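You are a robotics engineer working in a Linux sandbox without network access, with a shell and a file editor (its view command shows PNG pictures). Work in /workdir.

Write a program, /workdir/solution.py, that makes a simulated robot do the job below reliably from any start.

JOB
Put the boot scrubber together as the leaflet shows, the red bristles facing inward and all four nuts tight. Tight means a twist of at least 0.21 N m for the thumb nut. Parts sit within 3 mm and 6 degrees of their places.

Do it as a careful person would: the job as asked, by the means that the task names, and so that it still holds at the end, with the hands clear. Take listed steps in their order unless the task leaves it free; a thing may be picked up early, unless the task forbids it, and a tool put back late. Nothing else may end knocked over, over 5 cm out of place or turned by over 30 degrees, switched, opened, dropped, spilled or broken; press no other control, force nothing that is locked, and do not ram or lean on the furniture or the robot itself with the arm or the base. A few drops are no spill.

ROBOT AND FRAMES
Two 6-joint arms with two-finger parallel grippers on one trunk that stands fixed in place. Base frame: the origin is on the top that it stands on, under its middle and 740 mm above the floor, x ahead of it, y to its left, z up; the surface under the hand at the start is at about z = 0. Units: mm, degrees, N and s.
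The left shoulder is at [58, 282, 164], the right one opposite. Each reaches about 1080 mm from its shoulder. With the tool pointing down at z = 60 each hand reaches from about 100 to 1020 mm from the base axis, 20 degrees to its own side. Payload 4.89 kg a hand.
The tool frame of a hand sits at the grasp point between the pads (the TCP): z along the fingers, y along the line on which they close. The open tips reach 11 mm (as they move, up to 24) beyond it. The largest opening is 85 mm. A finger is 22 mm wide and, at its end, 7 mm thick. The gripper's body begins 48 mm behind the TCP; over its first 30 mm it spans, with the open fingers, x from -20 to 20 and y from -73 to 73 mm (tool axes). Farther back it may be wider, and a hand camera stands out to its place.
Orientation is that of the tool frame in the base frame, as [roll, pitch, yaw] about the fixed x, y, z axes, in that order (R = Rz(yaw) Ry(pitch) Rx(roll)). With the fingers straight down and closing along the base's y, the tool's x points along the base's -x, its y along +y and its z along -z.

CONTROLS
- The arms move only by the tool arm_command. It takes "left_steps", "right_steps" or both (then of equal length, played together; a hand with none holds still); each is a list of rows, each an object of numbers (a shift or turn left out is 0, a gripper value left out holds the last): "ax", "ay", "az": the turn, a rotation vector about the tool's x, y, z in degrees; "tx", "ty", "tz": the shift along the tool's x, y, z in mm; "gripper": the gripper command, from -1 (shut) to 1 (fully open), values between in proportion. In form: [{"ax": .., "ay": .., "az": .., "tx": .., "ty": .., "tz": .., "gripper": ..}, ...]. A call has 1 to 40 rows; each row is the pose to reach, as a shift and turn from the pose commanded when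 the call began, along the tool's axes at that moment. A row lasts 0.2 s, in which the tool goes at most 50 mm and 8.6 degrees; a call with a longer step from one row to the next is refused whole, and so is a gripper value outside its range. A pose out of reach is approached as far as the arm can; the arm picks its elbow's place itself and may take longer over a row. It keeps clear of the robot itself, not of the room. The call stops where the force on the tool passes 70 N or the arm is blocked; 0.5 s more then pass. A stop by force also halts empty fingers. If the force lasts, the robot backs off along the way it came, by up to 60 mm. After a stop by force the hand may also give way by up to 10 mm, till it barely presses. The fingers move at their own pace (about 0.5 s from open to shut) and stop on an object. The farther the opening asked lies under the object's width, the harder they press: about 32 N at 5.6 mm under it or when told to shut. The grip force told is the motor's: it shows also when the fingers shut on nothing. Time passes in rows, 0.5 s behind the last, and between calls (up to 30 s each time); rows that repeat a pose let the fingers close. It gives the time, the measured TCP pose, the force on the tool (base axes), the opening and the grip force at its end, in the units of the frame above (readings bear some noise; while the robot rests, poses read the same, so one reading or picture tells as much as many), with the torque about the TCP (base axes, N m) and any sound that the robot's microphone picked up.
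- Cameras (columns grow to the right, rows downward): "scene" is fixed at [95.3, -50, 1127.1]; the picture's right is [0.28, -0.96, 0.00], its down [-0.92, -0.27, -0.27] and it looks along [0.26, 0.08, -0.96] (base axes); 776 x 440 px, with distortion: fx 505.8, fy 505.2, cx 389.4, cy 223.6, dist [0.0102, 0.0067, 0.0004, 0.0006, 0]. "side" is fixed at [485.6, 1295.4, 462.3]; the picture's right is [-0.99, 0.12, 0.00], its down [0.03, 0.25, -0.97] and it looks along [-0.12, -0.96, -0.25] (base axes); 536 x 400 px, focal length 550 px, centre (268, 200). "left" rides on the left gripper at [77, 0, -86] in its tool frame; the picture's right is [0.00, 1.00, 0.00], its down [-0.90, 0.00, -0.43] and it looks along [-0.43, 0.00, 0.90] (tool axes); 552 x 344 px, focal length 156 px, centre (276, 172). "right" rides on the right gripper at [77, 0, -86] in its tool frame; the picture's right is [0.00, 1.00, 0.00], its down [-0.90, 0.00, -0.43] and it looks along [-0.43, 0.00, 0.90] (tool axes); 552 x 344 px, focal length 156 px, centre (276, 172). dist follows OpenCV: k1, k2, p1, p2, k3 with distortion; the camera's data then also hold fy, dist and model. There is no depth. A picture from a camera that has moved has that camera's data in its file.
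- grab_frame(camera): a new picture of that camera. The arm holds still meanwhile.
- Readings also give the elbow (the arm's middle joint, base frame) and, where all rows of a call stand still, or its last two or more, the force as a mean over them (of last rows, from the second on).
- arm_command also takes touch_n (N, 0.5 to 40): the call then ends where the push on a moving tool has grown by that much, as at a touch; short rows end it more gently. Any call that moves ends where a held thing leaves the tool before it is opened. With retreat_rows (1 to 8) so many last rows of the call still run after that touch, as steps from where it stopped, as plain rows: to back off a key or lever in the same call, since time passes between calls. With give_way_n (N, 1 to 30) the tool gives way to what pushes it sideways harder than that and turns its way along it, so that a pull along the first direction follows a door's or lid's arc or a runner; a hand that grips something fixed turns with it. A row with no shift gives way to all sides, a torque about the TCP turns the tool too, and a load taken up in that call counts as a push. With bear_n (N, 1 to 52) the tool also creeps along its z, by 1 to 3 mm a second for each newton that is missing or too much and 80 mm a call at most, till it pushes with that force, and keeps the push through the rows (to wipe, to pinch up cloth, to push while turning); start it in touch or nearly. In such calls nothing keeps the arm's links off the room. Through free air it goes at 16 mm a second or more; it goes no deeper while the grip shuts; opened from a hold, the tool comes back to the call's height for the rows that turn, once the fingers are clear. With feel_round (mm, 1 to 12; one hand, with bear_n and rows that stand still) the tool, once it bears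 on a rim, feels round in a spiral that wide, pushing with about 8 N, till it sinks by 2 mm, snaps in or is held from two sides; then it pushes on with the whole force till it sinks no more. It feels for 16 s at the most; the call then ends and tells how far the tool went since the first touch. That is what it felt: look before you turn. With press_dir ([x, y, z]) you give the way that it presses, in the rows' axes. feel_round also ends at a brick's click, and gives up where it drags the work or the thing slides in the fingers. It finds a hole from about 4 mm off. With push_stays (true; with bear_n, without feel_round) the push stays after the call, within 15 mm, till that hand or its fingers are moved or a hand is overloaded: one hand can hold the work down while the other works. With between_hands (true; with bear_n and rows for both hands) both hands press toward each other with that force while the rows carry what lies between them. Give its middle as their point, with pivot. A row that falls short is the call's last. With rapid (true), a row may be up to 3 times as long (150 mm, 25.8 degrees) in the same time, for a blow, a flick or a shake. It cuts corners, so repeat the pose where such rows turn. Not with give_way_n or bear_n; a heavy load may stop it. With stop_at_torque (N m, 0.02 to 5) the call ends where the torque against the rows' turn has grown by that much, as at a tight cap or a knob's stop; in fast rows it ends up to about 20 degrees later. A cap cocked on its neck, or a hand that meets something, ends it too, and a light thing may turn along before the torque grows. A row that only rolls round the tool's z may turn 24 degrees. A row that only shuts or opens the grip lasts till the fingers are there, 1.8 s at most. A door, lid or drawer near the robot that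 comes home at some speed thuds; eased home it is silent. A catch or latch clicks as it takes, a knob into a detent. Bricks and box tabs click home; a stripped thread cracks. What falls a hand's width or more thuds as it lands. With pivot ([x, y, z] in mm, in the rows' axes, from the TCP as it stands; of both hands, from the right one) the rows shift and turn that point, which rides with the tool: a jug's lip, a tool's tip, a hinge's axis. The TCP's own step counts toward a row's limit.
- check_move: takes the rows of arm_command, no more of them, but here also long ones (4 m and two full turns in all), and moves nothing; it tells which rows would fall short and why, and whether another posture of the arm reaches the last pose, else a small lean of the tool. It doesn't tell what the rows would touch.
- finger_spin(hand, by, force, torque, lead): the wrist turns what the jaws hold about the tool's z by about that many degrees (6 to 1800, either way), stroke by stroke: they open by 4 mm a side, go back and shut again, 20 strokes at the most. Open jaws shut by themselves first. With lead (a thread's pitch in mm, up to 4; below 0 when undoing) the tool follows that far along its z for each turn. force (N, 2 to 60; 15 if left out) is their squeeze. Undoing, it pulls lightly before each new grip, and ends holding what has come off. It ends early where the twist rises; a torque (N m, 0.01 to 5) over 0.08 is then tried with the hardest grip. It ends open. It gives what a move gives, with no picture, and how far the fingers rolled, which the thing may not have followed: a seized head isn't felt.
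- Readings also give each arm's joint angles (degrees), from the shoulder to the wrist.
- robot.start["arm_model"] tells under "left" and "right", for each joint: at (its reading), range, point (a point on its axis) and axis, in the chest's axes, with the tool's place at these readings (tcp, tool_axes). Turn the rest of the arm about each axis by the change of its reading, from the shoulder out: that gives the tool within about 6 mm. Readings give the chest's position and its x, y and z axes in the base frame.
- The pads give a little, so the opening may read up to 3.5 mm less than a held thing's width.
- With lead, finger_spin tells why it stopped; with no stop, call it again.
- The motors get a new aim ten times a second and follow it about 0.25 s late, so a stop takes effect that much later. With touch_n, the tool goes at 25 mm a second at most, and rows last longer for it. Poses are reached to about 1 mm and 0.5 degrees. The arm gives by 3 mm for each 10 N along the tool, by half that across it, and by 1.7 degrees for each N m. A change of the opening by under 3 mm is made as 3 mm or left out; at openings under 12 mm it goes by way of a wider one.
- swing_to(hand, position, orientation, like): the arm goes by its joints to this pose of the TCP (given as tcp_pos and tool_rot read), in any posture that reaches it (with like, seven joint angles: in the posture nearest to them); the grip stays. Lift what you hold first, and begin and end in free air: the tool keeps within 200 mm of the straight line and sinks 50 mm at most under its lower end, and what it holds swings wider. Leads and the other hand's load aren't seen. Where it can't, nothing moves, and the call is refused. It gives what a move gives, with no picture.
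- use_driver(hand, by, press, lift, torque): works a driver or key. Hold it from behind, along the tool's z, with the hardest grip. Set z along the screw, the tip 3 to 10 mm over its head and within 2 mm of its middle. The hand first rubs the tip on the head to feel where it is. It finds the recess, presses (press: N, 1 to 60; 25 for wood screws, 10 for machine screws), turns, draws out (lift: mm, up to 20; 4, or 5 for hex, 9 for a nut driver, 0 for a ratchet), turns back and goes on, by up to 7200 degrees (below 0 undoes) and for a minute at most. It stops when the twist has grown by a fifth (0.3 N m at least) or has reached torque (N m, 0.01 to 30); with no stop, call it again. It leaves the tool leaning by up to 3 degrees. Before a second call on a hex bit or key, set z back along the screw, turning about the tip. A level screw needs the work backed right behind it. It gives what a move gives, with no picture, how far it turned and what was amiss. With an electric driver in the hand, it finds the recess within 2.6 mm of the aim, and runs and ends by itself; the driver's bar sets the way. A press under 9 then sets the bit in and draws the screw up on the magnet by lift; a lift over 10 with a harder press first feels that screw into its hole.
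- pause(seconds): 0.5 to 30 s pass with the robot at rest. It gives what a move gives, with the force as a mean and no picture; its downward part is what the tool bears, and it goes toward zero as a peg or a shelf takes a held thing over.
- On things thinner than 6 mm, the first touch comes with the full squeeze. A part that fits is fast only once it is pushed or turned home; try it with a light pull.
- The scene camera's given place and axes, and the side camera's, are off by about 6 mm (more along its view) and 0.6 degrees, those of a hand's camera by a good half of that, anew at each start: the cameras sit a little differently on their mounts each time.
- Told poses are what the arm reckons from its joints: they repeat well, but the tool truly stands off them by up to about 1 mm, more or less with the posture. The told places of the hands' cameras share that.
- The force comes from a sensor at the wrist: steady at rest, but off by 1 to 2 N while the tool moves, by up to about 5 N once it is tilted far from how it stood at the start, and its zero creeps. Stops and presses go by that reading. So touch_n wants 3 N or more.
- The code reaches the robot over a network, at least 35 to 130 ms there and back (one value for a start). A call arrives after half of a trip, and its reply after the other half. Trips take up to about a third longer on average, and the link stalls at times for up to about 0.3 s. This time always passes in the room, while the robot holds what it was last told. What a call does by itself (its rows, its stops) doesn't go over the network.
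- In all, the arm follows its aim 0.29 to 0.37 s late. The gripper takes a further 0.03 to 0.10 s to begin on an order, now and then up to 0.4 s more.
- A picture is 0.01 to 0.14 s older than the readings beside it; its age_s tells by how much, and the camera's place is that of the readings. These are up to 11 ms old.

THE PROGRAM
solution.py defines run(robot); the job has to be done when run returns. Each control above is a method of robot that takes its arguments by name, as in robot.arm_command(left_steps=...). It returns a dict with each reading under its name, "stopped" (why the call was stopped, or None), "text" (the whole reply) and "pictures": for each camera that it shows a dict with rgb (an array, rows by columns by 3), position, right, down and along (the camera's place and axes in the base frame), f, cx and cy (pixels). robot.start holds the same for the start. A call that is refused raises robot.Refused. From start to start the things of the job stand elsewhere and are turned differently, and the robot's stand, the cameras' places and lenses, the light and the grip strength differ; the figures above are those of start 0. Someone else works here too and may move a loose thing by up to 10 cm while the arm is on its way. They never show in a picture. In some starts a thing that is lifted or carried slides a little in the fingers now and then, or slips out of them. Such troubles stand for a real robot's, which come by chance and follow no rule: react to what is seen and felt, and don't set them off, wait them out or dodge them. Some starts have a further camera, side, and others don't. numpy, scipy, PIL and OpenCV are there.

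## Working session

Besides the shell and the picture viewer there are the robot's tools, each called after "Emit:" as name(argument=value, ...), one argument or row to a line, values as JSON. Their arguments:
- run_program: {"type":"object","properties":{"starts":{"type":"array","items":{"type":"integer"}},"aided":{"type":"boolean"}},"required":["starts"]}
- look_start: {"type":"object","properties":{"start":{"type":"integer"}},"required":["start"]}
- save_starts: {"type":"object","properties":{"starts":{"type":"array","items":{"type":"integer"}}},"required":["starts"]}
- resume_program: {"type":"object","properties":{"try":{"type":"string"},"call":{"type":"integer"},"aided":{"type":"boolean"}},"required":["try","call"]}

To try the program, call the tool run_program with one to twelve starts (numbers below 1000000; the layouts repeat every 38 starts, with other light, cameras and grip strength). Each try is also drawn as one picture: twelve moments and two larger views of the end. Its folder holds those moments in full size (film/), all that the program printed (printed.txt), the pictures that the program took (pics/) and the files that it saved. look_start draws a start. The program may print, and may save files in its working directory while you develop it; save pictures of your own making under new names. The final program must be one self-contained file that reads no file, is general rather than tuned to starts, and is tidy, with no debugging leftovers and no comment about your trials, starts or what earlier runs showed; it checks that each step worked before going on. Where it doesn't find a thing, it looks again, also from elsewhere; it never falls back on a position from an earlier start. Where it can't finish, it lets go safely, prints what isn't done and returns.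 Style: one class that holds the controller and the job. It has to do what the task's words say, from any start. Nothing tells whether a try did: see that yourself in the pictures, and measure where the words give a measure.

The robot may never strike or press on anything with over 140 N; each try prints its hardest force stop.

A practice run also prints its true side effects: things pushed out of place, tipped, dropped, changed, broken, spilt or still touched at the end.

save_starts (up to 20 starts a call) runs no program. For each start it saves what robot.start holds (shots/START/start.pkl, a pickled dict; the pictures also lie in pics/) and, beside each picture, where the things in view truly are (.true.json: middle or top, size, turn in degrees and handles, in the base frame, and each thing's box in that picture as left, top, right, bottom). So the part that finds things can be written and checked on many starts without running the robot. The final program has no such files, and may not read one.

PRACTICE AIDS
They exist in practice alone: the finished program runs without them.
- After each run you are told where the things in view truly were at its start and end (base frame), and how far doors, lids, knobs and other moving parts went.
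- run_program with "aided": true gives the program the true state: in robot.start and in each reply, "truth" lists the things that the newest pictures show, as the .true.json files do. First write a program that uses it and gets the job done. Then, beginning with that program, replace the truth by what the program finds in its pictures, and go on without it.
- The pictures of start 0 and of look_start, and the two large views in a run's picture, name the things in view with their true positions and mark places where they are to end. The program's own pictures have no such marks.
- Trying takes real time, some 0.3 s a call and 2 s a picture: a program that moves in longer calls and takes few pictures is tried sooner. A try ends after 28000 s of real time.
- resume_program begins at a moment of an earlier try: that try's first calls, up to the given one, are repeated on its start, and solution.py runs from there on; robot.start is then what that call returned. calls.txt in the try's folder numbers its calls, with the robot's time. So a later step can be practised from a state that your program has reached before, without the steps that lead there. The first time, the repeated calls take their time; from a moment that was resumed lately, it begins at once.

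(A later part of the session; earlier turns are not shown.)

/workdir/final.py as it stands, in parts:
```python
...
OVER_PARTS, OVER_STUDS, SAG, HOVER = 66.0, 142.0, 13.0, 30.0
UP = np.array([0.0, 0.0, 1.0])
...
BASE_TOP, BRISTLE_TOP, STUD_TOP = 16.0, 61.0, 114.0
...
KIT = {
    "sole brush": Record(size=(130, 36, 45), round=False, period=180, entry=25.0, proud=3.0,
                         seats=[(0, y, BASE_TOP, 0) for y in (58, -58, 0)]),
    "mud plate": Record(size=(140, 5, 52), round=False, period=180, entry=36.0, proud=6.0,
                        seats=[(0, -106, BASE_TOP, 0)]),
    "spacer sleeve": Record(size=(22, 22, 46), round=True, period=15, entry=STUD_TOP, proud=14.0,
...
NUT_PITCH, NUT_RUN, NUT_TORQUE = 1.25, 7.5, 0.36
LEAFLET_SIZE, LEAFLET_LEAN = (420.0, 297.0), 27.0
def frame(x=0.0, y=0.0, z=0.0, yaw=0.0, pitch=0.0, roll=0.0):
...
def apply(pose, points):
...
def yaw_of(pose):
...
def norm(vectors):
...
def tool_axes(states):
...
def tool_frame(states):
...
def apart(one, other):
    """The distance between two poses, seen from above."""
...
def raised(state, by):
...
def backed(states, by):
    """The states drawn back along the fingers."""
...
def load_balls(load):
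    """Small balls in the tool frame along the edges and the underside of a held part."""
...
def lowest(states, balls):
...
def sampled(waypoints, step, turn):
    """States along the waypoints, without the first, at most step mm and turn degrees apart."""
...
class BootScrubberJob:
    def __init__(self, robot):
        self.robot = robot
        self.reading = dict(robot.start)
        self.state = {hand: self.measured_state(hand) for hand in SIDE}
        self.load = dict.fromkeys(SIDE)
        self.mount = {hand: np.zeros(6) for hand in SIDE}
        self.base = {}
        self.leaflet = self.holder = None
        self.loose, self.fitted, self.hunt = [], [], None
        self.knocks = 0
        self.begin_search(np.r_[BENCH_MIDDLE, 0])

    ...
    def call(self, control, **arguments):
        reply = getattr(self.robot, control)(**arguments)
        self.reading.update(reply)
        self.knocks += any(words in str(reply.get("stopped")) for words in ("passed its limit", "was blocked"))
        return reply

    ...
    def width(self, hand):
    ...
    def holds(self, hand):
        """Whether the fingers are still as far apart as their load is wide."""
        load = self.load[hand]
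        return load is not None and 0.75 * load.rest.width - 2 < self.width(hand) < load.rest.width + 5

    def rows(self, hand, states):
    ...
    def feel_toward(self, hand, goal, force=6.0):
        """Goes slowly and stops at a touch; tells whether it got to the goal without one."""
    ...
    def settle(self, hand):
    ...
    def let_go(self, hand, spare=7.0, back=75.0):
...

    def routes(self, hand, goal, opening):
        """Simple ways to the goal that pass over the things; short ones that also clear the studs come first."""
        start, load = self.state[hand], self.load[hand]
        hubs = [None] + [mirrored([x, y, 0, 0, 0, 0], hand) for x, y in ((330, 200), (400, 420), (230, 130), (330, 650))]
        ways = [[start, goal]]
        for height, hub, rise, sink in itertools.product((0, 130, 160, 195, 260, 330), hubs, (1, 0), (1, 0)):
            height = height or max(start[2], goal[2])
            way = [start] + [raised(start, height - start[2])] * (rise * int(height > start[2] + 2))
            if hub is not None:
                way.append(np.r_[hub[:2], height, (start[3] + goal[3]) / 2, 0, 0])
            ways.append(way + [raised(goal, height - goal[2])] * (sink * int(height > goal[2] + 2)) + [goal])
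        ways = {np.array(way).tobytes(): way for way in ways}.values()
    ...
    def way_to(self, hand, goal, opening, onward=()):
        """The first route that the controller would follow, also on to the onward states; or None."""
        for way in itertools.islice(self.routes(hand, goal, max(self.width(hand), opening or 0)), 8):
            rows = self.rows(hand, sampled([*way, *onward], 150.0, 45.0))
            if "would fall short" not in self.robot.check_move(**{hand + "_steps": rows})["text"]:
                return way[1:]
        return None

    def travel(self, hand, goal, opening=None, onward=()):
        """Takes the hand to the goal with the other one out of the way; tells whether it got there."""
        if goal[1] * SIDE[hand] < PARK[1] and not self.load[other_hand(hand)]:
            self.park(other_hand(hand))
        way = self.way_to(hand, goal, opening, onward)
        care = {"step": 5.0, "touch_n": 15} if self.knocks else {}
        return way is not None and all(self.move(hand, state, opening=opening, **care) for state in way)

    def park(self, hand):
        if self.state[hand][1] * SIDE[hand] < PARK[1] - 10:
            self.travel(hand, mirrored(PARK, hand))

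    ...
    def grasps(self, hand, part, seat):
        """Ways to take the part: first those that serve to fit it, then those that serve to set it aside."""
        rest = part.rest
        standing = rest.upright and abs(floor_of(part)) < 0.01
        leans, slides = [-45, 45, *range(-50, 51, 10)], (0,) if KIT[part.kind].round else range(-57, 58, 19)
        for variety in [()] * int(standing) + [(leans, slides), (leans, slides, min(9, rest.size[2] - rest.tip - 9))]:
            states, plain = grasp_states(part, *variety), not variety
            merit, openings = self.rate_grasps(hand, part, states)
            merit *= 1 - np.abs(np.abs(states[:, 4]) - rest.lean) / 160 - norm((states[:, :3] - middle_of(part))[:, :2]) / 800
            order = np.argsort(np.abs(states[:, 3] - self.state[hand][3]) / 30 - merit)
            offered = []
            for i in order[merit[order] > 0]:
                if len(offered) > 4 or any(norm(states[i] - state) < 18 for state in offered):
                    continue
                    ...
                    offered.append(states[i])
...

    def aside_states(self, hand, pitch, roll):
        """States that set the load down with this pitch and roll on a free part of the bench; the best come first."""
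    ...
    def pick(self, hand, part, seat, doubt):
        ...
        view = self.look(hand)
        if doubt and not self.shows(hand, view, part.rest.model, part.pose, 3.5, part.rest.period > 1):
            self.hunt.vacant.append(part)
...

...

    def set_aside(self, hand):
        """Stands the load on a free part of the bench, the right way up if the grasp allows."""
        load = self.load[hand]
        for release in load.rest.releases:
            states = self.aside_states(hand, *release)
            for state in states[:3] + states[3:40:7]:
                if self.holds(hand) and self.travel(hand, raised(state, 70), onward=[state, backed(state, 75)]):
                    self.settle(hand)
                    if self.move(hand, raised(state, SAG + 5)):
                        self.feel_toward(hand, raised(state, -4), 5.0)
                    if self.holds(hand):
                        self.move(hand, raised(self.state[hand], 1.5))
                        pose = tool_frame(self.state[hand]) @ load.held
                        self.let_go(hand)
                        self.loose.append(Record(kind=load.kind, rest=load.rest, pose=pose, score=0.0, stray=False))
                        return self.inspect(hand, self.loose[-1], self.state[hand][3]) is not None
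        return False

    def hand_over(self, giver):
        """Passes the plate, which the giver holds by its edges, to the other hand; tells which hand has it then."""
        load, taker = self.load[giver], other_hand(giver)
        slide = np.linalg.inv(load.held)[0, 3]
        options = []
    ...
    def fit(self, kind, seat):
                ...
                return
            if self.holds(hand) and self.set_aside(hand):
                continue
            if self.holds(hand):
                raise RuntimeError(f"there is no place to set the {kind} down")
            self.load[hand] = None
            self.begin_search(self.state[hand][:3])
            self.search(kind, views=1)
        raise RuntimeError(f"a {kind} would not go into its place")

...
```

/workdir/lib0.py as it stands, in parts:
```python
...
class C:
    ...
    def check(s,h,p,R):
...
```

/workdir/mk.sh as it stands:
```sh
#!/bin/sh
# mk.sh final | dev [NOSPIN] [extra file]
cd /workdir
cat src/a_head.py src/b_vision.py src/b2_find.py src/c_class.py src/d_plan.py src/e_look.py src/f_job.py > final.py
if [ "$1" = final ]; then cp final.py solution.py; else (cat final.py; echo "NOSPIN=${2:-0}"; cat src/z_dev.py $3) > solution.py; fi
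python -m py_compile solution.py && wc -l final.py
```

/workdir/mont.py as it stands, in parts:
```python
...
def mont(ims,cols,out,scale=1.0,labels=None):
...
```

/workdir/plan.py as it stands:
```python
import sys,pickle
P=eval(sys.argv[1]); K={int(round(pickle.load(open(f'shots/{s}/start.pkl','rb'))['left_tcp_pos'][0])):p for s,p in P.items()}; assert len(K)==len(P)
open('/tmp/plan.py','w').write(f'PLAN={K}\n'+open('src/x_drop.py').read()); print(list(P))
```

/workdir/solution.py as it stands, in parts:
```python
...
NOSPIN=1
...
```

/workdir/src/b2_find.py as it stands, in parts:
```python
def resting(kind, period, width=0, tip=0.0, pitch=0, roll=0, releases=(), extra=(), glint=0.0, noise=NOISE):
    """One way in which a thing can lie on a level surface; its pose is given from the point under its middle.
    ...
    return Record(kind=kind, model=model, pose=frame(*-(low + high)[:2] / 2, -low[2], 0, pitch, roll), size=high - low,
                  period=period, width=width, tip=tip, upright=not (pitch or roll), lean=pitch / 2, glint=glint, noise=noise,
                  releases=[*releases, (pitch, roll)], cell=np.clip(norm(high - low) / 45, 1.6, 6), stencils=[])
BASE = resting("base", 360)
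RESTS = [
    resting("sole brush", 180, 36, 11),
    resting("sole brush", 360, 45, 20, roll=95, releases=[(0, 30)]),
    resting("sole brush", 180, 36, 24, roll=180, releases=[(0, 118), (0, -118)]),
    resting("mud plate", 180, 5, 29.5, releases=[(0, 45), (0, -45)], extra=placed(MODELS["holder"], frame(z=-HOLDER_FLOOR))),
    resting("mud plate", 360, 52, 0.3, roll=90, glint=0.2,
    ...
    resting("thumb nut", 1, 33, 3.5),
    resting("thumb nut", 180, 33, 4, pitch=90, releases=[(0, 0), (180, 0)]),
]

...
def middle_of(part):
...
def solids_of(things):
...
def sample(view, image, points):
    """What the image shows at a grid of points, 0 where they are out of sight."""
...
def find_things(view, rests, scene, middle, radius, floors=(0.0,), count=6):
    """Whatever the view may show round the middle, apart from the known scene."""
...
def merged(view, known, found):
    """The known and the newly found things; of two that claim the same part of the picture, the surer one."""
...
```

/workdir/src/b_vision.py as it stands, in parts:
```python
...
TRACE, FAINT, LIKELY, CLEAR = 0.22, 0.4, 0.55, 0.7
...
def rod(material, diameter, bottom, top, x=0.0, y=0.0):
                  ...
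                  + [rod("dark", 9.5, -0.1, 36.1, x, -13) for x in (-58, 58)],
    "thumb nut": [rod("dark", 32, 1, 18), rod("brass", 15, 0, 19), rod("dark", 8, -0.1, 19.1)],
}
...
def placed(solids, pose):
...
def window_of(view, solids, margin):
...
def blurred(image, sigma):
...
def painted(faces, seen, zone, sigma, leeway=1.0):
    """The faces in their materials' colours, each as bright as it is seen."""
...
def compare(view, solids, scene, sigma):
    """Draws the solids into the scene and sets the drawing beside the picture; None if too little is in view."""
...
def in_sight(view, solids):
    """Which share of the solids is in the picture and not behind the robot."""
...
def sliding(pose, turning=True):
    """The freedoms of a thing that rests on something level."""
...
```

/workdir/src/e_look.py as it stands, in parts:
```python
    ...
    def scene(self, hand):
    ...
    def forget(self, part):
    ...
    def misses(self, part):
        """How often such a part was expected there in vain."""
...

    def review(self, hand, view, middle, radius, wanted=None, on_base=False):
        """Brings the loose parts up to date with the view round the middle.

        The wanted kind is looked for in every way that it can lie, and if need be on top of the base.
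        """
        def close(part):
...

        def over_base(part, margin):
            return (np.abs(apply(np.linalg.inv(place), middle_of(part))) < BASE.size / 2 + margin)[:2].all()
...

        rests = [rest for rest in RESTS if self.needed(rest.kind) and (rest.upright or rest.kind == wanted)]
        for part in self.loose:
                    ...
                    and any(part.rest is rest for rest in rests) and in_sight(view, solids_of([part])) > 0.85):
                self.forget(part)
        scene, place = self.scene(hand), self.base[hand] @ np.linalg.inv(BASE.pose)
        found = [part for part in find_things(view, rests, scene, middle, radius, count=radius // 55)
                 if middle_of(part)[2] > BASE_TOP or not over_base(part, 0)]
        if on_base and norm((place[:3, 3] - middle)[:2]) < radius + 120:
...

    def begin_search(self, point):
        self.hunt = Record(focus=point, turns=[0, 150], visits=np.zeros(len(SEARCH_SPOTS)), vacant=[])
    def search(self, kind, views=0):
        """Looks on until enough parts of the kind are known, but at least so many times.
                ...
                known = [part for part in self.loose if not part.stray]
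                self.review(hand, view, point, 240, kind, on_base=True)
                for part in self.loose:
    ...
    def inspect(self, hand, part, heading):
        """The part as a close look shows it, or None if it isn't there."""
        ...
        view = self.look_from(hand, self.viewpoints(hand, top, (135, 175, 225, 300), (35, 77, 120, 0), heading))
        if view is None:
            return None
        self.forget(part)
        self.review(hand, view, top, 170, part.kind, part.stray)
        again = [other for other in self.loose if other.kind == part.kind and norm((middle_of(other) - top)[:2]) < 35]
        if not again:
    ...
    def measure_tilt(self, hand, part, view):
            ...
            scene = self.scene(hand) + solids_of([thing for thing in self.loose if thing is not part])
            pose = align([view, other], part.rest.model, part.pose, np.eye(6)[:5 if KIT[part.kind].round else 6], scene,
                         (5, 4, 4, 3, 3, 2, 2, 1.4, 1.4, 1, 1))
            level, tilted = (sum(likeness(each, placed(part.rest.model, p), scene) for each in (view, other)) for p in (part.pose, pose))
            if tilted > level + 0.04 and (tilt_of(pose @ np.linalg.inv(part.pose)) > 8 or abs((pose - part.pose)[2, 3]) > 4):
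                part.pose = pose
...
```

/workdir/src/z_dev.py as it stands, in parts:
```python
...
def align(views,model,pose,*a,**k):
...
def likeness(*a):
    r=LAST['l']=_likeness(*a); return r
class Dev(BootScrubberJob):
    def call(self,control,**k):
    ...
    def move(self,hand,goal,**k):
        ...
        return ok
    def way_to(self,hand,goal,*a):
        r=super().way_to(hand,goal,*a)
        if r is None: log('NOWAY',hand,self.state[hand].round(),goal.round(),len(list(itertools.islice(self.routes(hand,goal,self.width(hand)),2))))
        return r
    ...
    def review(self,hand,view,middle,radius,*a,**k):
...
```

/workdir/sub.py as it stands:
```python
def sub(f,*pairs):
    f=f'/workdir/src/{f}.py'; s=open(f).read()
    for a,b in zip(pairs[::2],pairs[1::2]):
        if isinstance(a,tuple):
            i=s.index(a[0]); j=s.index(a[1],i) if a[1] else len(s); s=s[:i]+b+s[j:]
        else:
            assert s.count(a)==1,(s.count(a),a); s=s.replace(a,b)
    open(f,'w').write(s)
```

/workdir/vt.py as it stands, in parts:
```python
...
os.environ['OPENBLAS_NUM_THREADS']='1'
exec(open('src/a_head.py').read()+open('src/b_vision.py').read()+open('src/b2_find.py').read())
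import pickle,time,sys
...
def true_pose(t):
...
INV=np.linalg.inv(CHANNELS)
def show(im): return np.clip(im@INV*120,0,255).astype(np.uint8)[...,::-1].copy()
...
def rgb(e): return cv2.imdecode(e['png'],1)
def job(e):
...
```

View /workdir/v/a.png

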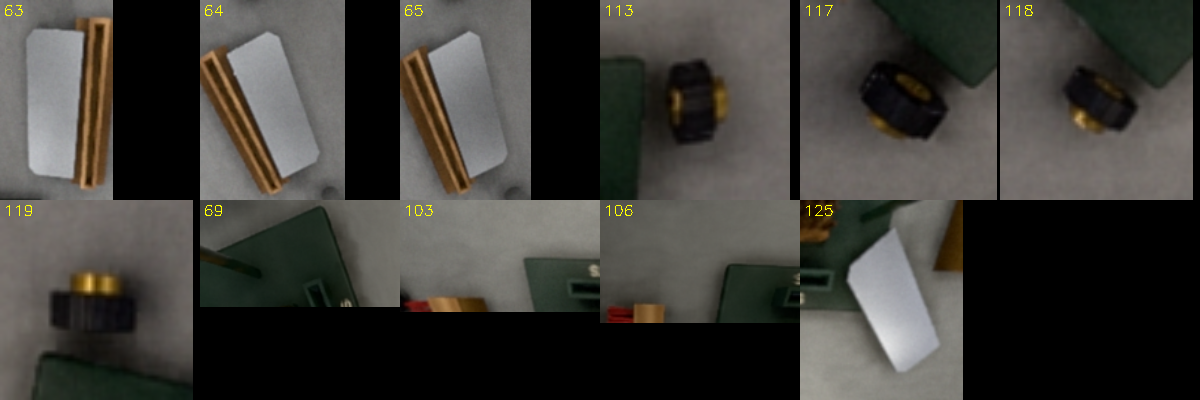

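```bash
cd /workdir && python - <<'E'
from sub import sub
sub('b_vision','''[rod("dark", 32, 1, 18), rod("brass", 15, 0, 19), rod("dark", 8, -0.1, 19.1)]''','''[rod("dark", 32, 6.5, 18.5), rod("brass", 15, 0.1, 19), rod("brass", 19, 0, 6.5), rod("dark", 8, -0.1, 19.1)]''')
sub('b2_find','''    resting("thumb nut", 180, 33, 4, pitch=90, releases=[(0, 0), (180, 0)]),
''','''    resting("thumb nut", 360, 33, 4, pitch=90, releases=[(0, 0)]),
    resting("thumb nut", 1, 33, 1, roll=180, releases=[(90, 0), (-90, 0)]),
''',' lean=pitch / 2,','')
sub('c_class',
'''        self.knocks += any(words in str(reply.get("stopped")) for words in ("passed its limit", "was blocked"))
''','',
'self.knocks = 0','self.knocked = False',
'def routes(self, hand, goal, opening):','def routes(self, hand, start, goal, opening):',
'start, load = self.state[hand], self.load[hand]\n        hubs','load = self.load[hand]\n        hubs',
('    def way_to(','            rows = self.rows(hand, sampled([*way'),'''    def way_out(self, hand, state, opening):
        """A state near a cramped one, from which the hand can rise freely."""
        def freedom(end):
            states = sampled([state, end, raised(end, 100)], 10.0, 5.0)
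            room = np.minimum(*(check(hand, states, opening, self.load[hand]) for check in (self.arm_room, self.hand_room)))
            return min(room.min(), 20) + np.minimum(room, 20).mean()

        return max((state + np.r_[reach * frame(yaw=yaw)[:2, 0], rise, 0, 0, 0]
                    for reach, rise in ((1, 30), (50, 50), (50, 15), (110, 30)) for yaw in range(0, 360, 30)), key=freedom)

    def way_to(self, hand, goal, opening, onward=()):
        """The first route that the controller would follow, also on to the onward states; or None."""
        def ways(start, wide):
            yield from itertools.islice(self.routes(hand, start, goal, wide), 6)
            for middle in self.routes(hand, self.way_out(hand, start, wide), self.way_out(hand, goal, wide), wide):
                yield [start, *middle, goal]

        for way in itertools.islice(ways(self.state[hand], max(self.width(hand), opening or 0)), 9):
''',
('        care = {"step"','    def park('),'''        care = {"step": 5.0, "touch_n": 15} if self.knocked else {}
        if way is None or all(self.move(hand, state, opening=opening, **care) for state in way):
            return way is not None
        self.knocked |= any(words in str(self.reading["stopped"]) for words in ("passed its limit", "was blocked"))
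        return False

''')
sub('d_plan',
'''            merit *= 1 - np.abs(np.abs(states[:, 4]) - rest.lean) / 160 - norm((states[:, :3] - middle_of(part))[:, :2]) / 800
''','''            fingers = tool_axes(states)[..., 2]
            turned = [fingers @ part.pose[:3, :3] @ frame(0, 0, 0, 0, *release)[2, :3] for release in rest.releases[:-1]]
            steep = -np.maximum(fingers[:, 2], -1 if rest.upright or not turned else np.min(turned, axis=0))
            merit *= 1 - np.arccos(np.clip(steep, 0, 1)) / 2.5 - norm((states[:, :3] - middle_of(part))[:, :2]) / 800
''')
sub('e_look',
('        def over_base(part, margin):','        rests = [rest for'),'''        def over(place, size, part):
            return (np.abs(apply(np.linalg.inv(place), middle_of(part))[:2]) < np.divide(size, 2)[:2]).all()

        def credible(part):
            middle = middle_of(part)
            behind, beside = apply(np.linalg.inv(self.leaflet), middle)[:2]
            twins = [apply(self.base[hand], seat[:3]) + UP * KIT[kind].size[2] / 2 for kind, seat in self.fitted if kind == part.kind]
            return (part.score > (LIKELY if close(part) else 0.48) + 0.12 * max(self.misses(part) - 1, 0)
                    and behind < 150 * (abs(beside) > LEAFLET_SIZE[0] / 2) and all(norm(middle - twin) > 22 for twin in twins)
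                    and (middle[2] > BASE_TOP or not over(place, BASE.size, part)))

''',
('        found = [part for part in find_things(view, rests','    def begin_search'),'''        found = find_things(view, rests, scene, middle, radius, count=radius // 55)
        tops = {seat[2] + KIT[kind].size[2] for kind, seat in self.fitted if "brush" in kind}
        for support, size, floors in ((place, BASE.size, {10, 21} | tops), (self.holder, np.array([160, 40]), {8, 21})):
            if fallen and support is not None and norm((support[:3, 3] - middle)[:2]) < radius + 120:
                found += [part for part in find_things(view, [rest for rest in rests if rest.kind == fallen], scene,
                                                       support[:3, 3], size[0] / 2 + 90, floors, count=3)
                          if over(support, size + KIT[fallen].size[0], part)]
        self.loose = merged(view, self.loose, list(filter(credible, found)))

''',
'radius, wanted=None, on_base=False):','radius, fallen=None):',
'The wanted kind is looked for in every way that it can lie, and if need be on top of the base.','A kind that may have fallen is looked for in every way that it can lie, also on the base and the holder.',
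'rest.upright or rest.kind == wanted','rest.upright or rest.kind == fallen',
'240, kind, on_base=True)','240, kind)',
('''        if view is None:
            return None
''','        again = ['),'''        self.forget(part)
        if view:
            self.review(hand, view, top, 170, part.kind if part.stray or not part.rest.upright else None)
''',
('            pose = align([view, other], part','            if tilted >'),'''            ray = middle_of(part) - view.told[:3, 3]
            poses = [align([view, other], part.rest.model, frame(*(rise * ray / ray[2])) @ part.pose,
                           np.eye(6)[:5 if KIT[part.kind].round else 6], scene, (5, 4, 4, 3, 3, 2, 2, 1.4, 1.4, 1, 1))
                     for rise in (-12, 0, 12)]
            level, *scores = (sum(likeness(each, placed(part.rest.model, pose), scene) for each in (view, other))
                              for pose in [part.pose] + poses)
            tilted, pose = max(scores), poses[np.argmax(scores)]
''')
sub('f_job','if doubt and not self.shows','if doubt and part.rest.upright and not self.shows',
('    def set_aside(','    def hand_over('),'''    def set_aside(self, hand):
        """Sets the load down: on a free part of the bench and the right way up, as far as the grasp allows."""
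        load = self.load[hand]
        places = (self.aside_states(hand, *release) for release in load.rest.releases)
        state = next((state for states in places for state in states[:3] + states[3:40:7] if self.holds(hand)
                      and self.travel(hand, raised(state, 70), onward=[state, backed(state, 75)])), None)
        if state is None:
            state = raised(self.state[hand], -lowest(self.state[hand][None], load_balls(load))[0])
        else:
            self.settle(hand)
            self.move(hand, raised(state, HOVER))
        if self.holds(hand):
            self.feel_toward(hand, raised(state, -4), 5.0)
        if not self.holds(hand):
            return False
        self.move(hand, raised(self.state[hand], 1.5))
        pose = tool_frame(self.state[hand]) @ load.held
        self.let_go(hand)
        self.loose.append(Record(kind=load.kind, rest=load.rest, pose=pose, score=0.0, stray=load.kind == "mud plate"))
        return self.inspect(hand, self.loose[-1], self.state[hand][3]) is not None

''',
'''            if self.holds(hand) and self.set_aside(hand):
                continue
            if self.holds(hand):
                raise RuntimeError(f"there is no place to set the {kind} down")
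            self.load[hand] = None
            self.begin_search(self.state[hand][:3])
            self.search(kind, views=1)
''','''            if not (self.holds(hand) and self.set_aside(hand)):
                self.load[hand] = None
                self.begin_search(self.state[hand][:3])
                self.search(kind, views=1)
''')
sub('z_dev','self.routes(hand,goal,','self.routes(hand,self.state[hand],goal,','class Dev(','if NOSPIN: NUT_RUN=0\nclass Dev(')
E
cat > t19.py <<'E'
from vt import *
D=pickle.load(open('/tmp/D.pkl','rb')); R=[]
for e in D:
    eye=np.array(e['pic']['position']); T=[t for t in e['truth'] if 'nut' in t['name'] and t['centre'][2]==10 and norm(t['centre']-eye)<300]
    if not T: continue
    J,v=job(e); sc=J.scene(e['hand'])
    for t in T:
        p0=true_pose(t)
        if in_sight(v,placed(RESTS[10].model,p0))<0.85: continue
        row=[norm(t['centre']-eye)]
        for r in (RESTS[10],RESTS[12]):
            q=p0@r.pose; p=align([v],r.model,q,sliding(q,False),sc,(2,1.4,1,1,1)); row+=[likeness(v,placed(r.model,p),sc),apart(p,p0)]
        R.append(row)
R=np.array(R)
for a,b in((0,170),(170,230),(230,300)):
    r=R[(R[:,0]>a)&(R[:,0]<b)]; print(len(r),np.percentile(r[:,1],[0,50]),np.percentile(r[:,1]-r[:,3],[0,10,50]),np.percentile(r[:,2],[50,95]))
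L=load(50,'015')
for i in (113,117,118,119):
    e=L[i]; J,v=job(e); print([(round(yaw_of(x.pose@np.linalg.inv(x.rest.pose))),round(float(x.score),2)) for x in find_things(v,RESTS[10:],J.scene(e['hand']),np.array([255,122,0.]),40,count=2)])
for s,I in ((39,(63,64)),(51,(125,))):
  L=load(s,'015')
  for i in I:
    e=L[i]; J,v=job(e); J.loose=[]; t=time.time(); J.review(e['hand'],v,v.told[:3,3],240,'mud plate'); print(s,i,round(time.time()-t),[(middle_of(x).round(),round(float(x.score),2)) for x in J.loose if 'mud' in x.kind])
e=load(48,'015')[-1]; J,v=job(e); h='left'; s=np.array([110,644,103,124,-20,0.]); o=J.way_out(h,s,36); print(o,len(list(J.routes(h,o,np.array([415,203,106,120,-20,0.]),36))))
E
python t19.py
```

```text
Traceback (most recent call last):
  File "/workdir/t19.py", line 16, in <module>
    r=R[(R[:,0]>a)&(R[:,0]<b)]; print(len(r),np.percentile(r[:,1],[0,50]),np.percentile(r[:,1]-r[:,3],[0,10,50]),np.percentile(r[:,2],[50,95]))
                                             ~~~~~~~~~~~~~^^^^^^^^^^^^^^^
IndexError: index -1 is out of bounds for axis 0 with size 0
```

```bash
cd /workdir && sed -i 's/((0,170),(170,230),(230,300))/((0,230),(230,300))/' t19.py && python t19.py 2>&1 | tail -12 | sed 's/array//g'
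```

```text
72 [0.57 0.9 ] [0.04 0.1  0.19] [0.57 1.  ]
98 [0.7  0.85] [0.02 0.15 0.23] [0.68 2.24]
[(-83, 0.72)]
[(-79, 0.64)]
[(-77, 0.75)]
[(-76, 0.81)]
39 63 6 [(([479., 240.,  24.]), 1.12)]
39 64 8 [(([479., 240.,  24.]), 1.14)]
51 125 12 [(([ 270., -166.,   13.]), 0.92)]
[110. 754. 133. 124. -20.   0.] 19
```

```bash
cd /workdir && python plan.py "{38:[(3,'free'),(4,'base'),(8,40),(10,40)],39:[(3,20),(8,'base'),(12,'free')],44:[(3,'base'),(7,'base'),(10,'base')],51:[(3,'free'),(6,'base'),(9,'base'),(12,40)]}"; ./mk.sh dev 1 /tmp/plan.py
```

```text
[38, 39, 44, 51]
1412 final.py
```

Emit:
run_program(
  starts=[38,39,44,51,48],
  aided=true,
)

```text
start 38: the program ran to its end; ended at 1093 s after 753 calls; force stops 0; side effects: none; picture: runs/016_start38/film.png
truly, at the start (base frame, mm): boot scrubber base middle [392.0, -10.0, 57.0], turned -83.0 degrees; sole brush middle [181.0, 128.0, 23.0], turned -109.0 degrees; sole brush middle [636.0, 327.0, 23.0], turned 155.0 degrees; sole brush middle [320.0, 425.0, 23.0], turned 118.0 degrees; mud plate middle [365.0, 242.0, 32.0], turned -63.0 degrees; side brush middle [427.0, -208.0, 18.0], turned -80.0 degrees; side brush middle [408.0, -324.0, 18.0], turned -68.0 degrees; spacer sleeve middle [543.0, 217.0, 23.0], turned 104.0 degrees; spacer sleeve middle [474.0, 272.0, 23.0], turned -42.0 degrees; spacer sleeve middle [414.0, 354.0, 23.0], turned -66.0 degrees; spacer sleeve middle [255.0, 257.0, 23.0], turned -134.0 degrees; thumb nut middle [87.0, -144.0, 10.0], turned 69.0 degrees; thumb nut middle [576.0, -391.0, 10.0], turned 50.0 degrees; thumb nut middle [283.0, -205.0, 10.0], turned -177.0 degrees; thumb nut middle [303.0, -463.0, 10.0], turned -107.0 degrees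; leaflet middle [645.0, -96.0, 133.0], turned -88.0 degrees
truly, at the end (base frame, mm): boot scrubber base middle [393.0, -11.0, 57.0], turned -83.0 degrees; sole brush middle [356.0, -15.0, 39.0], turned -83.0 degrees; sole brush middle [470.0, -1.0, 39.0], turned 97.0 degrees; sole brush middle [413.0, -8.0, 39.0], turned 97.0 degrees; mud plate middle [308.0, -22.0, 42.0], turned -83.0 degrees; side brush middle [402.0, 78.0, 80.0], turned -83.0 degrees; side brush middle [423.0, -94.0, 80.0], turned 97.0 degrees; spacer sleeve middle [484.0, -100.0, 39.0], turned 109.0 degrees; spacer sleeve middle [368.0, -114.0, 39.0], turned -45.0 degrees; spacer sleeve middle [459.0, 98.0, 39.0], turned -58.0 degrees; spacer sleeve middle [344.0, 84.0, 39.0], turned -136.0 degrees; thumb nut middle [483.0, -100.0, 115.0], turned 77.0 degrees; thumb nut middle [343.0, 84.0, 115.0], turned 84.0 degrees; thumb nut middle [368.0, -114.0, 115.0], turned -171.0 degrees; thumb nut middle [458.0, 98.0, 115.0], turned -101.0 degrees

start 39: the program ran to its end; ended at 1875 s after 773 calls; force stops 0; side effects: none; picture: runs/016_start39/film.png
truly, at the start (base frame, mm): boot scrubber base middle [351.0, 13.0, 57.0], turned -90.0 degrees; sole brush middle [218.0, 269.0, 23.0], turned 38.0 degrees; sole brush middle [329.0, 242.0, 23.0], turned -99.0 degrees; sole brush middle [428.0, 227.0, 23.0], turned -104.0 degrees; mud plate middle [506.0, 237.0, 32.0], turned -90.0 degrees; side brush middle [409.0, -205.0, 18.0], turned -89.0 degrees; side brush middle [408.0, -346.0, 18.0], turned -118.0 degrees; spacer sleeve middle [516.0, 87.0, 23.0], turned 129.0 degrees; spacer sleeve middle [464.0, 361.0, 23.0], turned 72.0 degrees; spacer sleeve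 middle [470.0, 411.0, 23.0], turned 127.0 degrees; spacer sleeve middle [343.0, 448.0, 23.0], turned 60.0 degrees; thumb nut middle [534.0, -381.0, 10.0], turned -34.0 degrees; thumb nut middle [271.0, -268.0, 10.0], turned 72.0 degrees; thumb nut middle [162.0, -103.0, 10.0], turned -74.0 degrees; thumb nut middle [234.0, -391.0, 10.0], turned -45.0 degrees; leaflet middle [654.0, -94.0, 133.0], turned -90.0 degrees
truly, at the end (base frame, mm): boot scrubber base middle [351.0, 13.0, 57.0], turned -90.0 degrees; sole brush middle [372.0, 13.0, 39.0], turned 90.0 degrees; sole brush middle [430.0, 14.0, 39.0], turned -90.0 degrees; sole brush middle [313.0, 12.0, 39.0], turned -90.0 degrees; mud plate middle [494.0, 238.0, 32.0], turned -90.0 degrees; side brush middle [409.0, -205.0, 18.0], turned -89.0 degrees; side brush middle [408.0, -346.0, 18.0], turned -118.0 degrees; spacer sleeve middle [516.0, 87.0, 23.0], turned 129.0 degrees; spacer sleeve middle [464.0, 361.0, 23.0], turned 72.0 degrees; spacer sleeve middle [470.0, 411.0, 23.0], turned 127.0 degrees; spacer sleeve middle [343.0, 448.0, 23.0], turned 60.0 degrees; thumb nut middle [534.0, -381.0, 10.0], turned -34.0 degrees; thumb nut middle [271.0, -268.0, 10.0], turned 72.0 degrees; thumb nut middle [162.0, -103.0, 10.0], turned -74.0 degrees; thumb nut middle [234.0, -391.0, 10.0], turned -45.0 degrees
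Stopped: a mud plate was not found. Not fitted: 1 x mud plate, 4 x spacer sleeve, 2 x side brush, 4 x thumb nut.

start 44: the program ran to its end; ended at 968 s after 463 calls; force stops 0; side effects: none; picture: runs/016_start44/film.png
truly, at the start (base frame, mm): boot scrubber base middle [394.0, -28.0, 57.0], turned -98.0 degrees; sole brush middle [114.0, 186.0, 23.0], turned 2.0 degrees; sole brush middle [283.0, 201.0, 23.0], turned -81.0 degrees; sole brush middle [638.0, 322.0, 23.0], turned -166.0 degrees; mud plate middle [426.0, 236.0, 32.0], turned -106.0 degrees; side brush middle [470.0, -501.0, 18.0], turned 74.0 degrees; side brush middle [411.0, -327.0, 18.0], turned -11.0 degrees; spacer sleeve middle [333.0, 340.0, 23.0], turned 46.0 degrees; spacer sleeve middle [361.0, 391.0, 23.0], turned -91.0 degrees; spacer sleeve middle [532.0, 177.0, 23.0], turned 47.0 degrees; spacer sleeve middle [144.0, 283.0, 23.0], turned 61.0 degrees; thumb nut middle [500.0, -243.0, 10.0], turned 70.0 degrees; thumb nut middle [161.0, -318.0, 10.0], turned -104.0 degrees; thumb nut middle [325.0, -245.0, 10.0], turned -118.0 degrees; thumb nut middle [329.0, -340.0, 10.0], turned -24.0 degrees; slotted holder middle [426.0, 236.0, 12.0], turned -106.0 degrees
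truly, at the end (base frame, mm): boot scrubber base middle [394.0, -28.0, 57.0], turned -98.0 degrees; sole brush middle [414.0, -31.0, 39.0], turned 82.0 degrees; sole brush middle [356.0, -23.0, 39.0], turned -98.0 degrees; sole brush middle [471.0, -39.0, 39.0], turned -98.0 degrees; mud plate middle [384.0, 81.0, 61.0], turned -96.0 degrees; side brush middle [470.0, -501.0, 18.0], turned 74.0 degrees; side brush middle [411.0, -327.0, 18.0], turned -11.0 degrees; spacer sleeve middle [333.0, 340.0, 23.0], turned 46.0 degrees; spacer sleeve middle [361.0, 391.0, 23.0], turned -91.0 degrees; spacer sleeve middle [532.0, 177.0, 23.0], turned 47.0 degrees; spacer sleeve middle [144.0, 283.0, 23.0], turned 61.0 degrees; thumb nut middle [500.0, -243.0, 10.0], turned 70.0 degrees; thumb nut middle [161.0, -318.0, 10.0], turned -104.0 degrees; thumb nut middle [325.0, -245.0, 10.0], turned -118.0 degrees; thumb nut middle [329.0, -340.0, 10.0], turned -24.0 degrees
Stopped: a mud plate was not found. Not fitted: 1 x mud plate, 4 x spacer sleeve, 2 x side brush, 4 x thumb nut.

start 51: the program ran to its end; ended at 1243 s after 669 calls; force stops 0; side effects: none; picture: runs/016_start51/film.png
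truly, at the start (base frame, mm): boot scrubber base middle [388.0, -11.0, 57.0], turned -92.0 degrees; sole brush middle [208.0, 279.0, 23.0], turned 148.0 degrees; sole brush middle [332.0, 239.0, 23.0], turned -82.0 degrees; sole brush middle [428.0, 243.0, 23.0], turned 74.0 degrees; mud plate middle [504.0, 245.0, 32.0], turned -87.0 degrees; side brush middle [387.0, -223.0, 18.0], turned -92.0 degrees; side brush middle [443.0, -330.0, 18.0], turned 92.0 degrees; spacer sleeve middle [257.0, 396.0, 23.0], turned -58.0 degrees; spacer sleeve middle [192.0, 447.0, 23.0], turned 90.0 degrees; spacer sleeve middle [375.0, 364.0, 23.0], turned 61.0 degrees; spacer sleeve middle [330.0, 426.0, 23.0], turned 8.0 degrees; thumb nut middle [366.0, -447.0, 10.0], turned 166.0 degrees; thumb nut middle [501.0, -401.0, 10.0], turned -55.0 degrees; thumb nut middle [308.0, -292.0, 10.0], turned 43.0 degrees; thumb nut middle [80.0, -151.0, 10.0], turned 118.0 degrees; leaflet middle [649.0, -88.0, 133.0], turned -89.0 degrees
truly, at the end (base frame, mm): boot scrubber base middle [388.0, -11.0, 57.0], turned -92.0 degrees; sole brush middle [409.0, -12.0, 39.0], turned 88.0 degrees; sole brush middle [467.0, -14.0, 39.0], turned -92.0 degrees; sole brush middle [351.0, -10.0, 39.0], turned 88.0 degrees; mud plate middle [294.0, 247.0, 3.0], turned -93.0 degrees; side brush middle [387.0, -223.0, 18.0], turned -92.0 degrees; side brush middle [443.0, -330.0, 18.0], turned 92.0 degrees; spacer sleeve middle [257.0, 396.0, 23.0], turned -58.0 degrees; spacer sleeve middle [192.0, 447.0, 23.0], turned 90.0 degrees; spacer sleeve middle [375.0, 364.0, 23.0], turned 61.0 degrees; spacer sleeve middle [330.0, 426.0, 23.0], turned 8.0 degrees; thumb nut middle [366.0, -447.0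, 10.0], turned 166.0 degrees; thumb nut middle [501.0, -401.0, 10.0], turned -55.0 degrees; thumb nut middle [308.0, -292.0, 10.0], turned 43.0 degrees; thumb nut middle [80.0, -151.0, 10.0], turned 118.0 degrees
Stopped: a mud plate was not found. Not fitted: 1 x mud plate, 4 x spacer sleeve, 2 x side brush, 4 x thumb nut.

start 48: the program ran to its end; ended at 934 s after 652 calls; force stops 1, the hardest at 70 N; side effects: none; picture: runs/016_start48/film.png
truly, at the start (base frame, mm): boot scrubber base middle [190.0, 154.0, 57.0], turned -96.0 degrees; sole brush middle [155.0, 578.0, 23.0], turned -55.0 degrees; sole brush middle [357.0, 592.0, 23.0], turned 131.0 degrees; sole brush middle [286.0, 426.0, 23.0], turned 94.0 degrees; mud plate middle [456.0, 435.0, 32.0], turned -67.0 degrees; side brush middle [416.0, 25.0, 18.0], turned -86.0 degrees; side brush middle [438.0, -65.0, 18.0], turned 99.0 degrees; spacer sleeve middle [493.0, 615.0, 23.0], turned 126.0 degrees; spacer sleeve middle [363.0, 495.0, 23.0], turned -153.0 degrees; spacer sleeve middle [537.0, 470.0, 23.0], turned 21.0 degrees; spacer sleeve middle [421.0, 296.0, 23.0], turned 5.0 degrees; thumb nut middle [110.0, -78.0, 10.0], turned -124.0 degrees; thumb nut middle [313.0, -50.0, 10.0], turned 124.0 degrees; thumb nut middle [253.0, -52.0, 10.0], turned 5.0 degrees; thumb nut middle [367.0, -203.0, 10.0], turned 160.0 degrees; leaflet middle [647.0, 121.0, 133.0], turned -91.0 degrees
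truly, at the end (base frame, mm): boot scrubber base middle [209.0, 132.0, 57.0], turned -92.0 degrees; sole brush middle [230.0, 131.0, 39.0], turned -92.0 degrees; sole brush middle [287.0, 130.0, 39.0], turned 88.0 degrees; sole brush middle [171.0, 132.0, 39.0], turned 88.0 degrees; mud plate middle [123.0, 135.0, 42.0], turned -92.0 degrees; side brush middle [227.0, 45.0, 80.0], turned 88.0 degrees; side brush middle [231.0, 218.0, 80.0], turned -92.0 degrees; spacer sleeve middle [285.0, 29.0, 39.0], turned 110.0 degrees; spacer sleeve middle [175.0, 233.0, 39.0], turned 154.0 degrees; spacer sleeve middle [169.0, 32.0, 39.0], turned 20.0 degrees; spacer sleeve middle [290.0, 229.0, 39.0], turned 4.0 degrees; thumb nut middle [290.0, 230.0, 115.0], turned -125.0 degrees; thumb nut middle [169.0, 33.0, 115.0], turned 123.0 degrees; thumb nut middle [285.0, 30.0, 115.0], turned 1.0 degrees; thumb nut middle [174.0, 233.0, 115.0], turned 162.0 degrees
```

```bash
cd /workdir && N=16 W=110 python ev.py 016 | grep -v "heard: thud$"
```

```text
== 016_start38
21 137 INSPECT L <sol0 [636 326 22] 155 0.89> -25.06 -> None
39 287 DROPPED mud plate free [520 425 164 -63 0 8]
44 353 hand_over L -> R
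49 421 DROPPED sleeve base [497 -82 188 0]
55 481 set_aside L -> True
78 688 DROPPED side brush 40 [407 -324 85 22 0 40]
93 818 DROPPED nut 40 [576 -390 82 45 0 40]
99 876 set_aside R -> True
113 975 set_aside R -> True
122 1044 set_aside R -> True
127 1092 END 14 cpu 201
== 016_start39
34 254 set_aside L -> True
42 315 DROPPED mud plate 20 [506 237 109 91 0 20]
44 331 INSPECT L <mud4 [465 225 24] 90 1.08> 90.25 -> None
45 342 INSPECT L <mud3 [498 238 32] 91 0.63> 90.51 -> None
47 360 INSPECT L <mud4 [470 221 11] 85 0.96> 0.00 -> None
49 389 INSPECT L <mud3 [496 239 32] 91 0.64> 90.59 -> None
51 426 INSPECT L <mud4 [459 268 11] 91 0.90> -89.48 -> None
52 442 INSPECT L <mud3 [380 30 32] 65 0.61> 0.00 -> None
53 463 INSPECT L <mud4 [484 -100 3] 130 0.64> -50.27 -> None
56 536 INSPECT L <mud4 [468 285 11] -79 0.73> -79.33 -> None
57 547 INSPECT L <mud4 [530 207 24] -89 0.91> 91.13 -> None
59 587 INSPECT R <mud4 [458 223 11] 90 0.76> -89.73 -> None
67 713 INSPECT L <mud4 [425 210 24] -131 0.55> 49.16 -> None
69 749 INSPECT R <mud3 [506 241 32] 91 0.71> -89.31 -> None
70 776 INSPECT L <mud4 [530 305 24] -93 0.91> 87.45 -> None
72 800 INSPECT L <mud4 [461 204 24] 91 0.89> 90.56 -> None
141 1874 END 3 cpu 959
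== 016_start44
21 144 INSPECT L <sol0 [284 200 22] 100 0.93> -79.63 -> None
39 331 DROPPED mud plate base [382 70 189 83]
64 671 INSPECT L <mud4 [330 88 64] -123 0.52> 57.24 -> None
77 884 NOWAY R [200 -860 230 0] [-50 -306 314 -15] 2
84 968 END 3 cpu 379
== 016_start48
0 30 drag L [211.9 102 16 ] [25.1 -35.1 0 ] -3 -> None
1 41 TEXT 18 (L hand): the force on the tool passed its limit at 70 N (the readings are from after the stop);
1 48 drag L [229.9 81.1 16 ] [11.1 -18.1 0 ] -3 -> None
23 192 INSPECT L <sol0 [356 593 22] 130 0.90> 130.11 -> None
32 274 set_aside L -> True
41 368 set_aside L -> True
70 603 TEXT 1 (L hand): the held thing L the tool;
70 603 SHORT [0.1 -0.4 -44.3 0 0 0.1] [362 496 123 60]
70 603 INSERT L (-100,-58)
80 674 TEXT 2 (L hand): the held thing L the tool;
80 674 SHORT [0.5 -0.1 1 0 0 0 ] [417 26 174 4]
80 674 INSERT L (87,0)
112 933 END 14 cpu 184
== 016_start51
34 240 set_aside L -> True
42 302 DROPPED mud plate free [320 250 164 -87 0 8]
44 316 INSPECT L <mud4 [294 247 3] 86 0.67> -93.51 -> None
46 341 INSPECT L <mud4 [294 246 3] -93 0.58> -93.12 -> None
47 355 INSPECT L <mud3 [416 -15 42] 118 0.54> 0.00 -> None
51 418 INSPECT L <mud4 [285 242 3] -93 0.77> 86.57 -> None
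64 576 INSPECT L <mud4 [388 123 64] 81 0.53> 81.11 -> None
65 603 INSPECT R <mud4 [294 251 3] -92 0.84> 88.09 -> None
70 686 INSPECT L <mud4 [327 180 24] -178 0.52> 1.85 -> None
80 796 INSPECT L <mud4 [295 246 3] -93 0.52> 86.83 -> None
83 837 INSPECT L <mud4 [295 246 3] 87 0.65> -93.25 -> None
86 887 INSPECT R <mud4 [294 247 3] -93 0.64> 87.11 -> None
91 966 NOWAY L [228 76 166 -150] [40 623 164 270] 2
93 1007 INSPECT L <mud4 [293 245 3] -93 0.99> -92.83 -> None
98 1072 NOWAY L [444 102 164 -183] [244 701 164 237] 2
110 1242 END 3 cpu 569
```

```bash
cd /workdir && cat > t18.py <<'E'
from vt import *
ims=[];lab=[]
for s,I,c,yaw in ((39,(42,43),(494,238,32),90),(44,(39,40),(384,81,61),-96),(51,(42,43,45,92),(294,247,3),-93)):
    L=load(s,'016')
    for i in I:
        e=L[i]; J,v=job(e); r=RESTS[4]; sc=J.scene(e['hand'])
        t=min(e['truth'],key=lambda t:norm(np.subtract(t['centre'],c)))
        p0=frame(*c[:2],c[2]-2.5,yaw)@r.pose; p=align([v],r.model,p0,sliding(p0),sc,(4,3,3,2,1.4,1,1))
        print(s,i,e['tag'],t['tilt'],round(apart(p,p0),1),round(likeness(v,placed(r.model,p),sc),2))
        w=window_of(v,placed(r.model,p0),14); im=np.hstack([rgb(e)[w][...,::-1],show(v.image[w])]); k=min(290/im.shape[1],210/im.shape[0]); ims.append(cv2.resize(im,None,fx=k,fy=k)); lab.append(i)
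mont(ims,4,'v/a.png',1.0,lab)
E
python t18.py | sed 's/array//g'
```

```text
39 42 search 0 21.9 -0.12
39 43 inspect 0 8.8 -0.02
44 39 search 35 5.1 -1.0
44 40 search 35 4.8 -0.71
51 42 search 90 0.3 0.54
51 43 inspect 90 0.5 0.43
51 45 inspect 90 1.7 0.16
51 92 inspect 90 0.1 0.52
```

View /workdir/v/a.png

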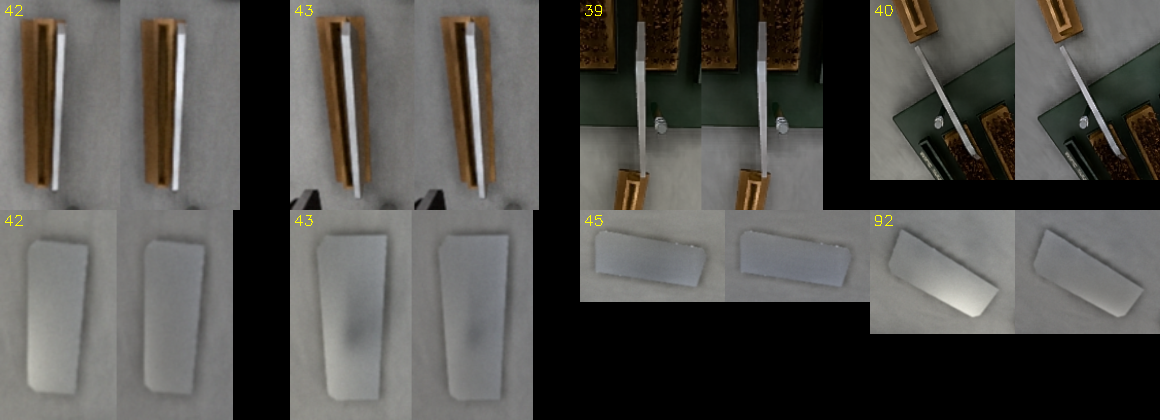

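```bash
cd /workdir && cat > t20.py <<'E'
from vt import *
import vt
def parts(v,solids,sc):
    m=compare(v,solids,sc,1.0)
    if m is None: return None
    wo=painted(m.scene_faces,m.seen,m.zone,1.0,leeway=5); o=[m.shown]
    for k in (0,0.7,0.85):
        for im in (m.drawn,wo):
            d=(m.seen-im)*m.zone[...,None]; d=d-k*blurred(d,3)/(blurred(m.zone,3)[...,None]+1e-6); o.append(1e4*(d[m.zone]**2).mean())
    return o
vt.FAINT=0.3
r=RESTS[4]; T=[];F=[];C=[]
for run,s,I,c,yaw in (('013',47,range(44,70),(492,495,3),166),('016',51,range(42,110),(294,247,3),-93),('016',44,range(39,84,2),None,0))[int(sys.argv[1])::2]:
    L=load(s,run)
    for i in I:
        e=L[i]; J,v=job(e); sc=J.scene(e['hand'])
        if c and norm((v.told[:3,3]-c)[:2])<170:
            p0=frame(*c[:2],0,yaw)@r.pose; p=align([v],r.model,p0,sliding(p0),sc,(4,3,3,2,1.4,1,1)); o=parts(v,placed(r.model,p),sc)
            if o and o[0]>.9:
                T.append(o); g=apply(p,[[(x,2.5,z) for x in range(-60,61,10)] for z in (10,25,40)]); q=sample(v,v.image,g).mean((0,1))@INV; C.append(q/q[1])
        for x in find_things(v,[r],sc,v.told[:3,3],240,(0,21),count=3):
            m=middle_of(x); b,y=apply(np.linalg.inv(J.leaflet),m)[:2]
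            if (c is None or norm((m-c)[:2])>90) and b<150*(abs(y)>210) and (m[2]>16 or norm((m-J.base['left'][:3,3])[:2])>150): F.append(parts(v,solids_of([x]),sc))
pickle.dump((T,F,C),open(f'/tmp/P{sys.argv[1]}.pkl','wb'))
E
(timeout 560 python t20.py 0 & timeout 560 python t20.py 1; wait) 2>&1 | tail -3
cat > t21.py <<'E'
import pickle,numpy as np
np.set_printoptions(suppress=True,precision=2,linewidth=200)
T,F,C=(np.array(a+b) for a,b in zip(*[pickle.load(open(f'/tmp/P{i}.pkl','rb')) for i in (0,1)]))
print(len(T),len(F),np.percentile(C,[5,50,95],axis=0).ravel())
for k in range(3):
    for n in (0.3,1,2.5):
        s=lambda A:(1-(A[:,1+2*k]+n)/(A[:,2+2*k]+n))*np.minimum(1,.4+A[:,0])
        print(k,n,'whole',np.median(T[:,2+2*k]).round(1),'T',np.percentile(s(T),[0,10,25,50]),'F',np.sort(s(F))[[-1,-3,-6,-12]])
E
python t21.py
```

```text
39 10 [0.98 1.   1.   0.99 1.   1.03 1.   1.   1.05]Traceback (most recent call last):
  File "/workdir/t21.py", line 8, in <module>
    print(k,n,'whole',np.median(T[:,2+2*k]).round(1),'T',np.percentile(s(T),[0,10,25,50]),'F',np.sort(s(F))[[-1,-3,-6,-12]])
                                                                                              ~~~~~~~~~~~~~^^^^^^^^^^^^^^^^
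IndexError: index -12 is out of bounds for axis 0 with size 10
```

```bash
cd /workdir && sed -i 's/-6,-12/-5,-8/' t21.py && python t21.py
```

```text
39 10 [0.98 1.   1.   0.99 1.   1.03 1.   1.   1.05]
0 0.3 whole 9.2 T [0.2  0.27 0.42 0.6 ] F [0.56 0.36 0.3  0.29]
0 1 whole 9.2 T [0.18 0.25 0.38 0.57] F [0.52 0.34 0.28 0.28]
0 2.5 whole 9.2 T [0.16 0.22 0.32 0.51] F [0.45 0.29 0.27 0.26]
1 0.3 whole 2.6 T [0.32 0.42 0.52 0.65] F [0.54 0.35 0.29 0.17]
1 1 whole 2.6 T [0.25 0.33 0.41 0.53] F [0.48 0.31 0.26 0.16]
1 2.5 whole 2.6 T [0.16 0.21 0.28 0.38] F [0.39 0.25 0.21 0.14]
2 0.3 whole 2.1 T [0.37 0.47 0.54 0.65] F [0.54 0.35 0.27 0.13]
2 1 whole 2.1 T [0.26 0.33 0.4  0.5 ] F [0.48 0.31 0.23 0.12]
2 2.5 whole 2.1 T [0.16 0.19 0.25 0.34] F [0.38 0.23 0.19 0.1 ]
```

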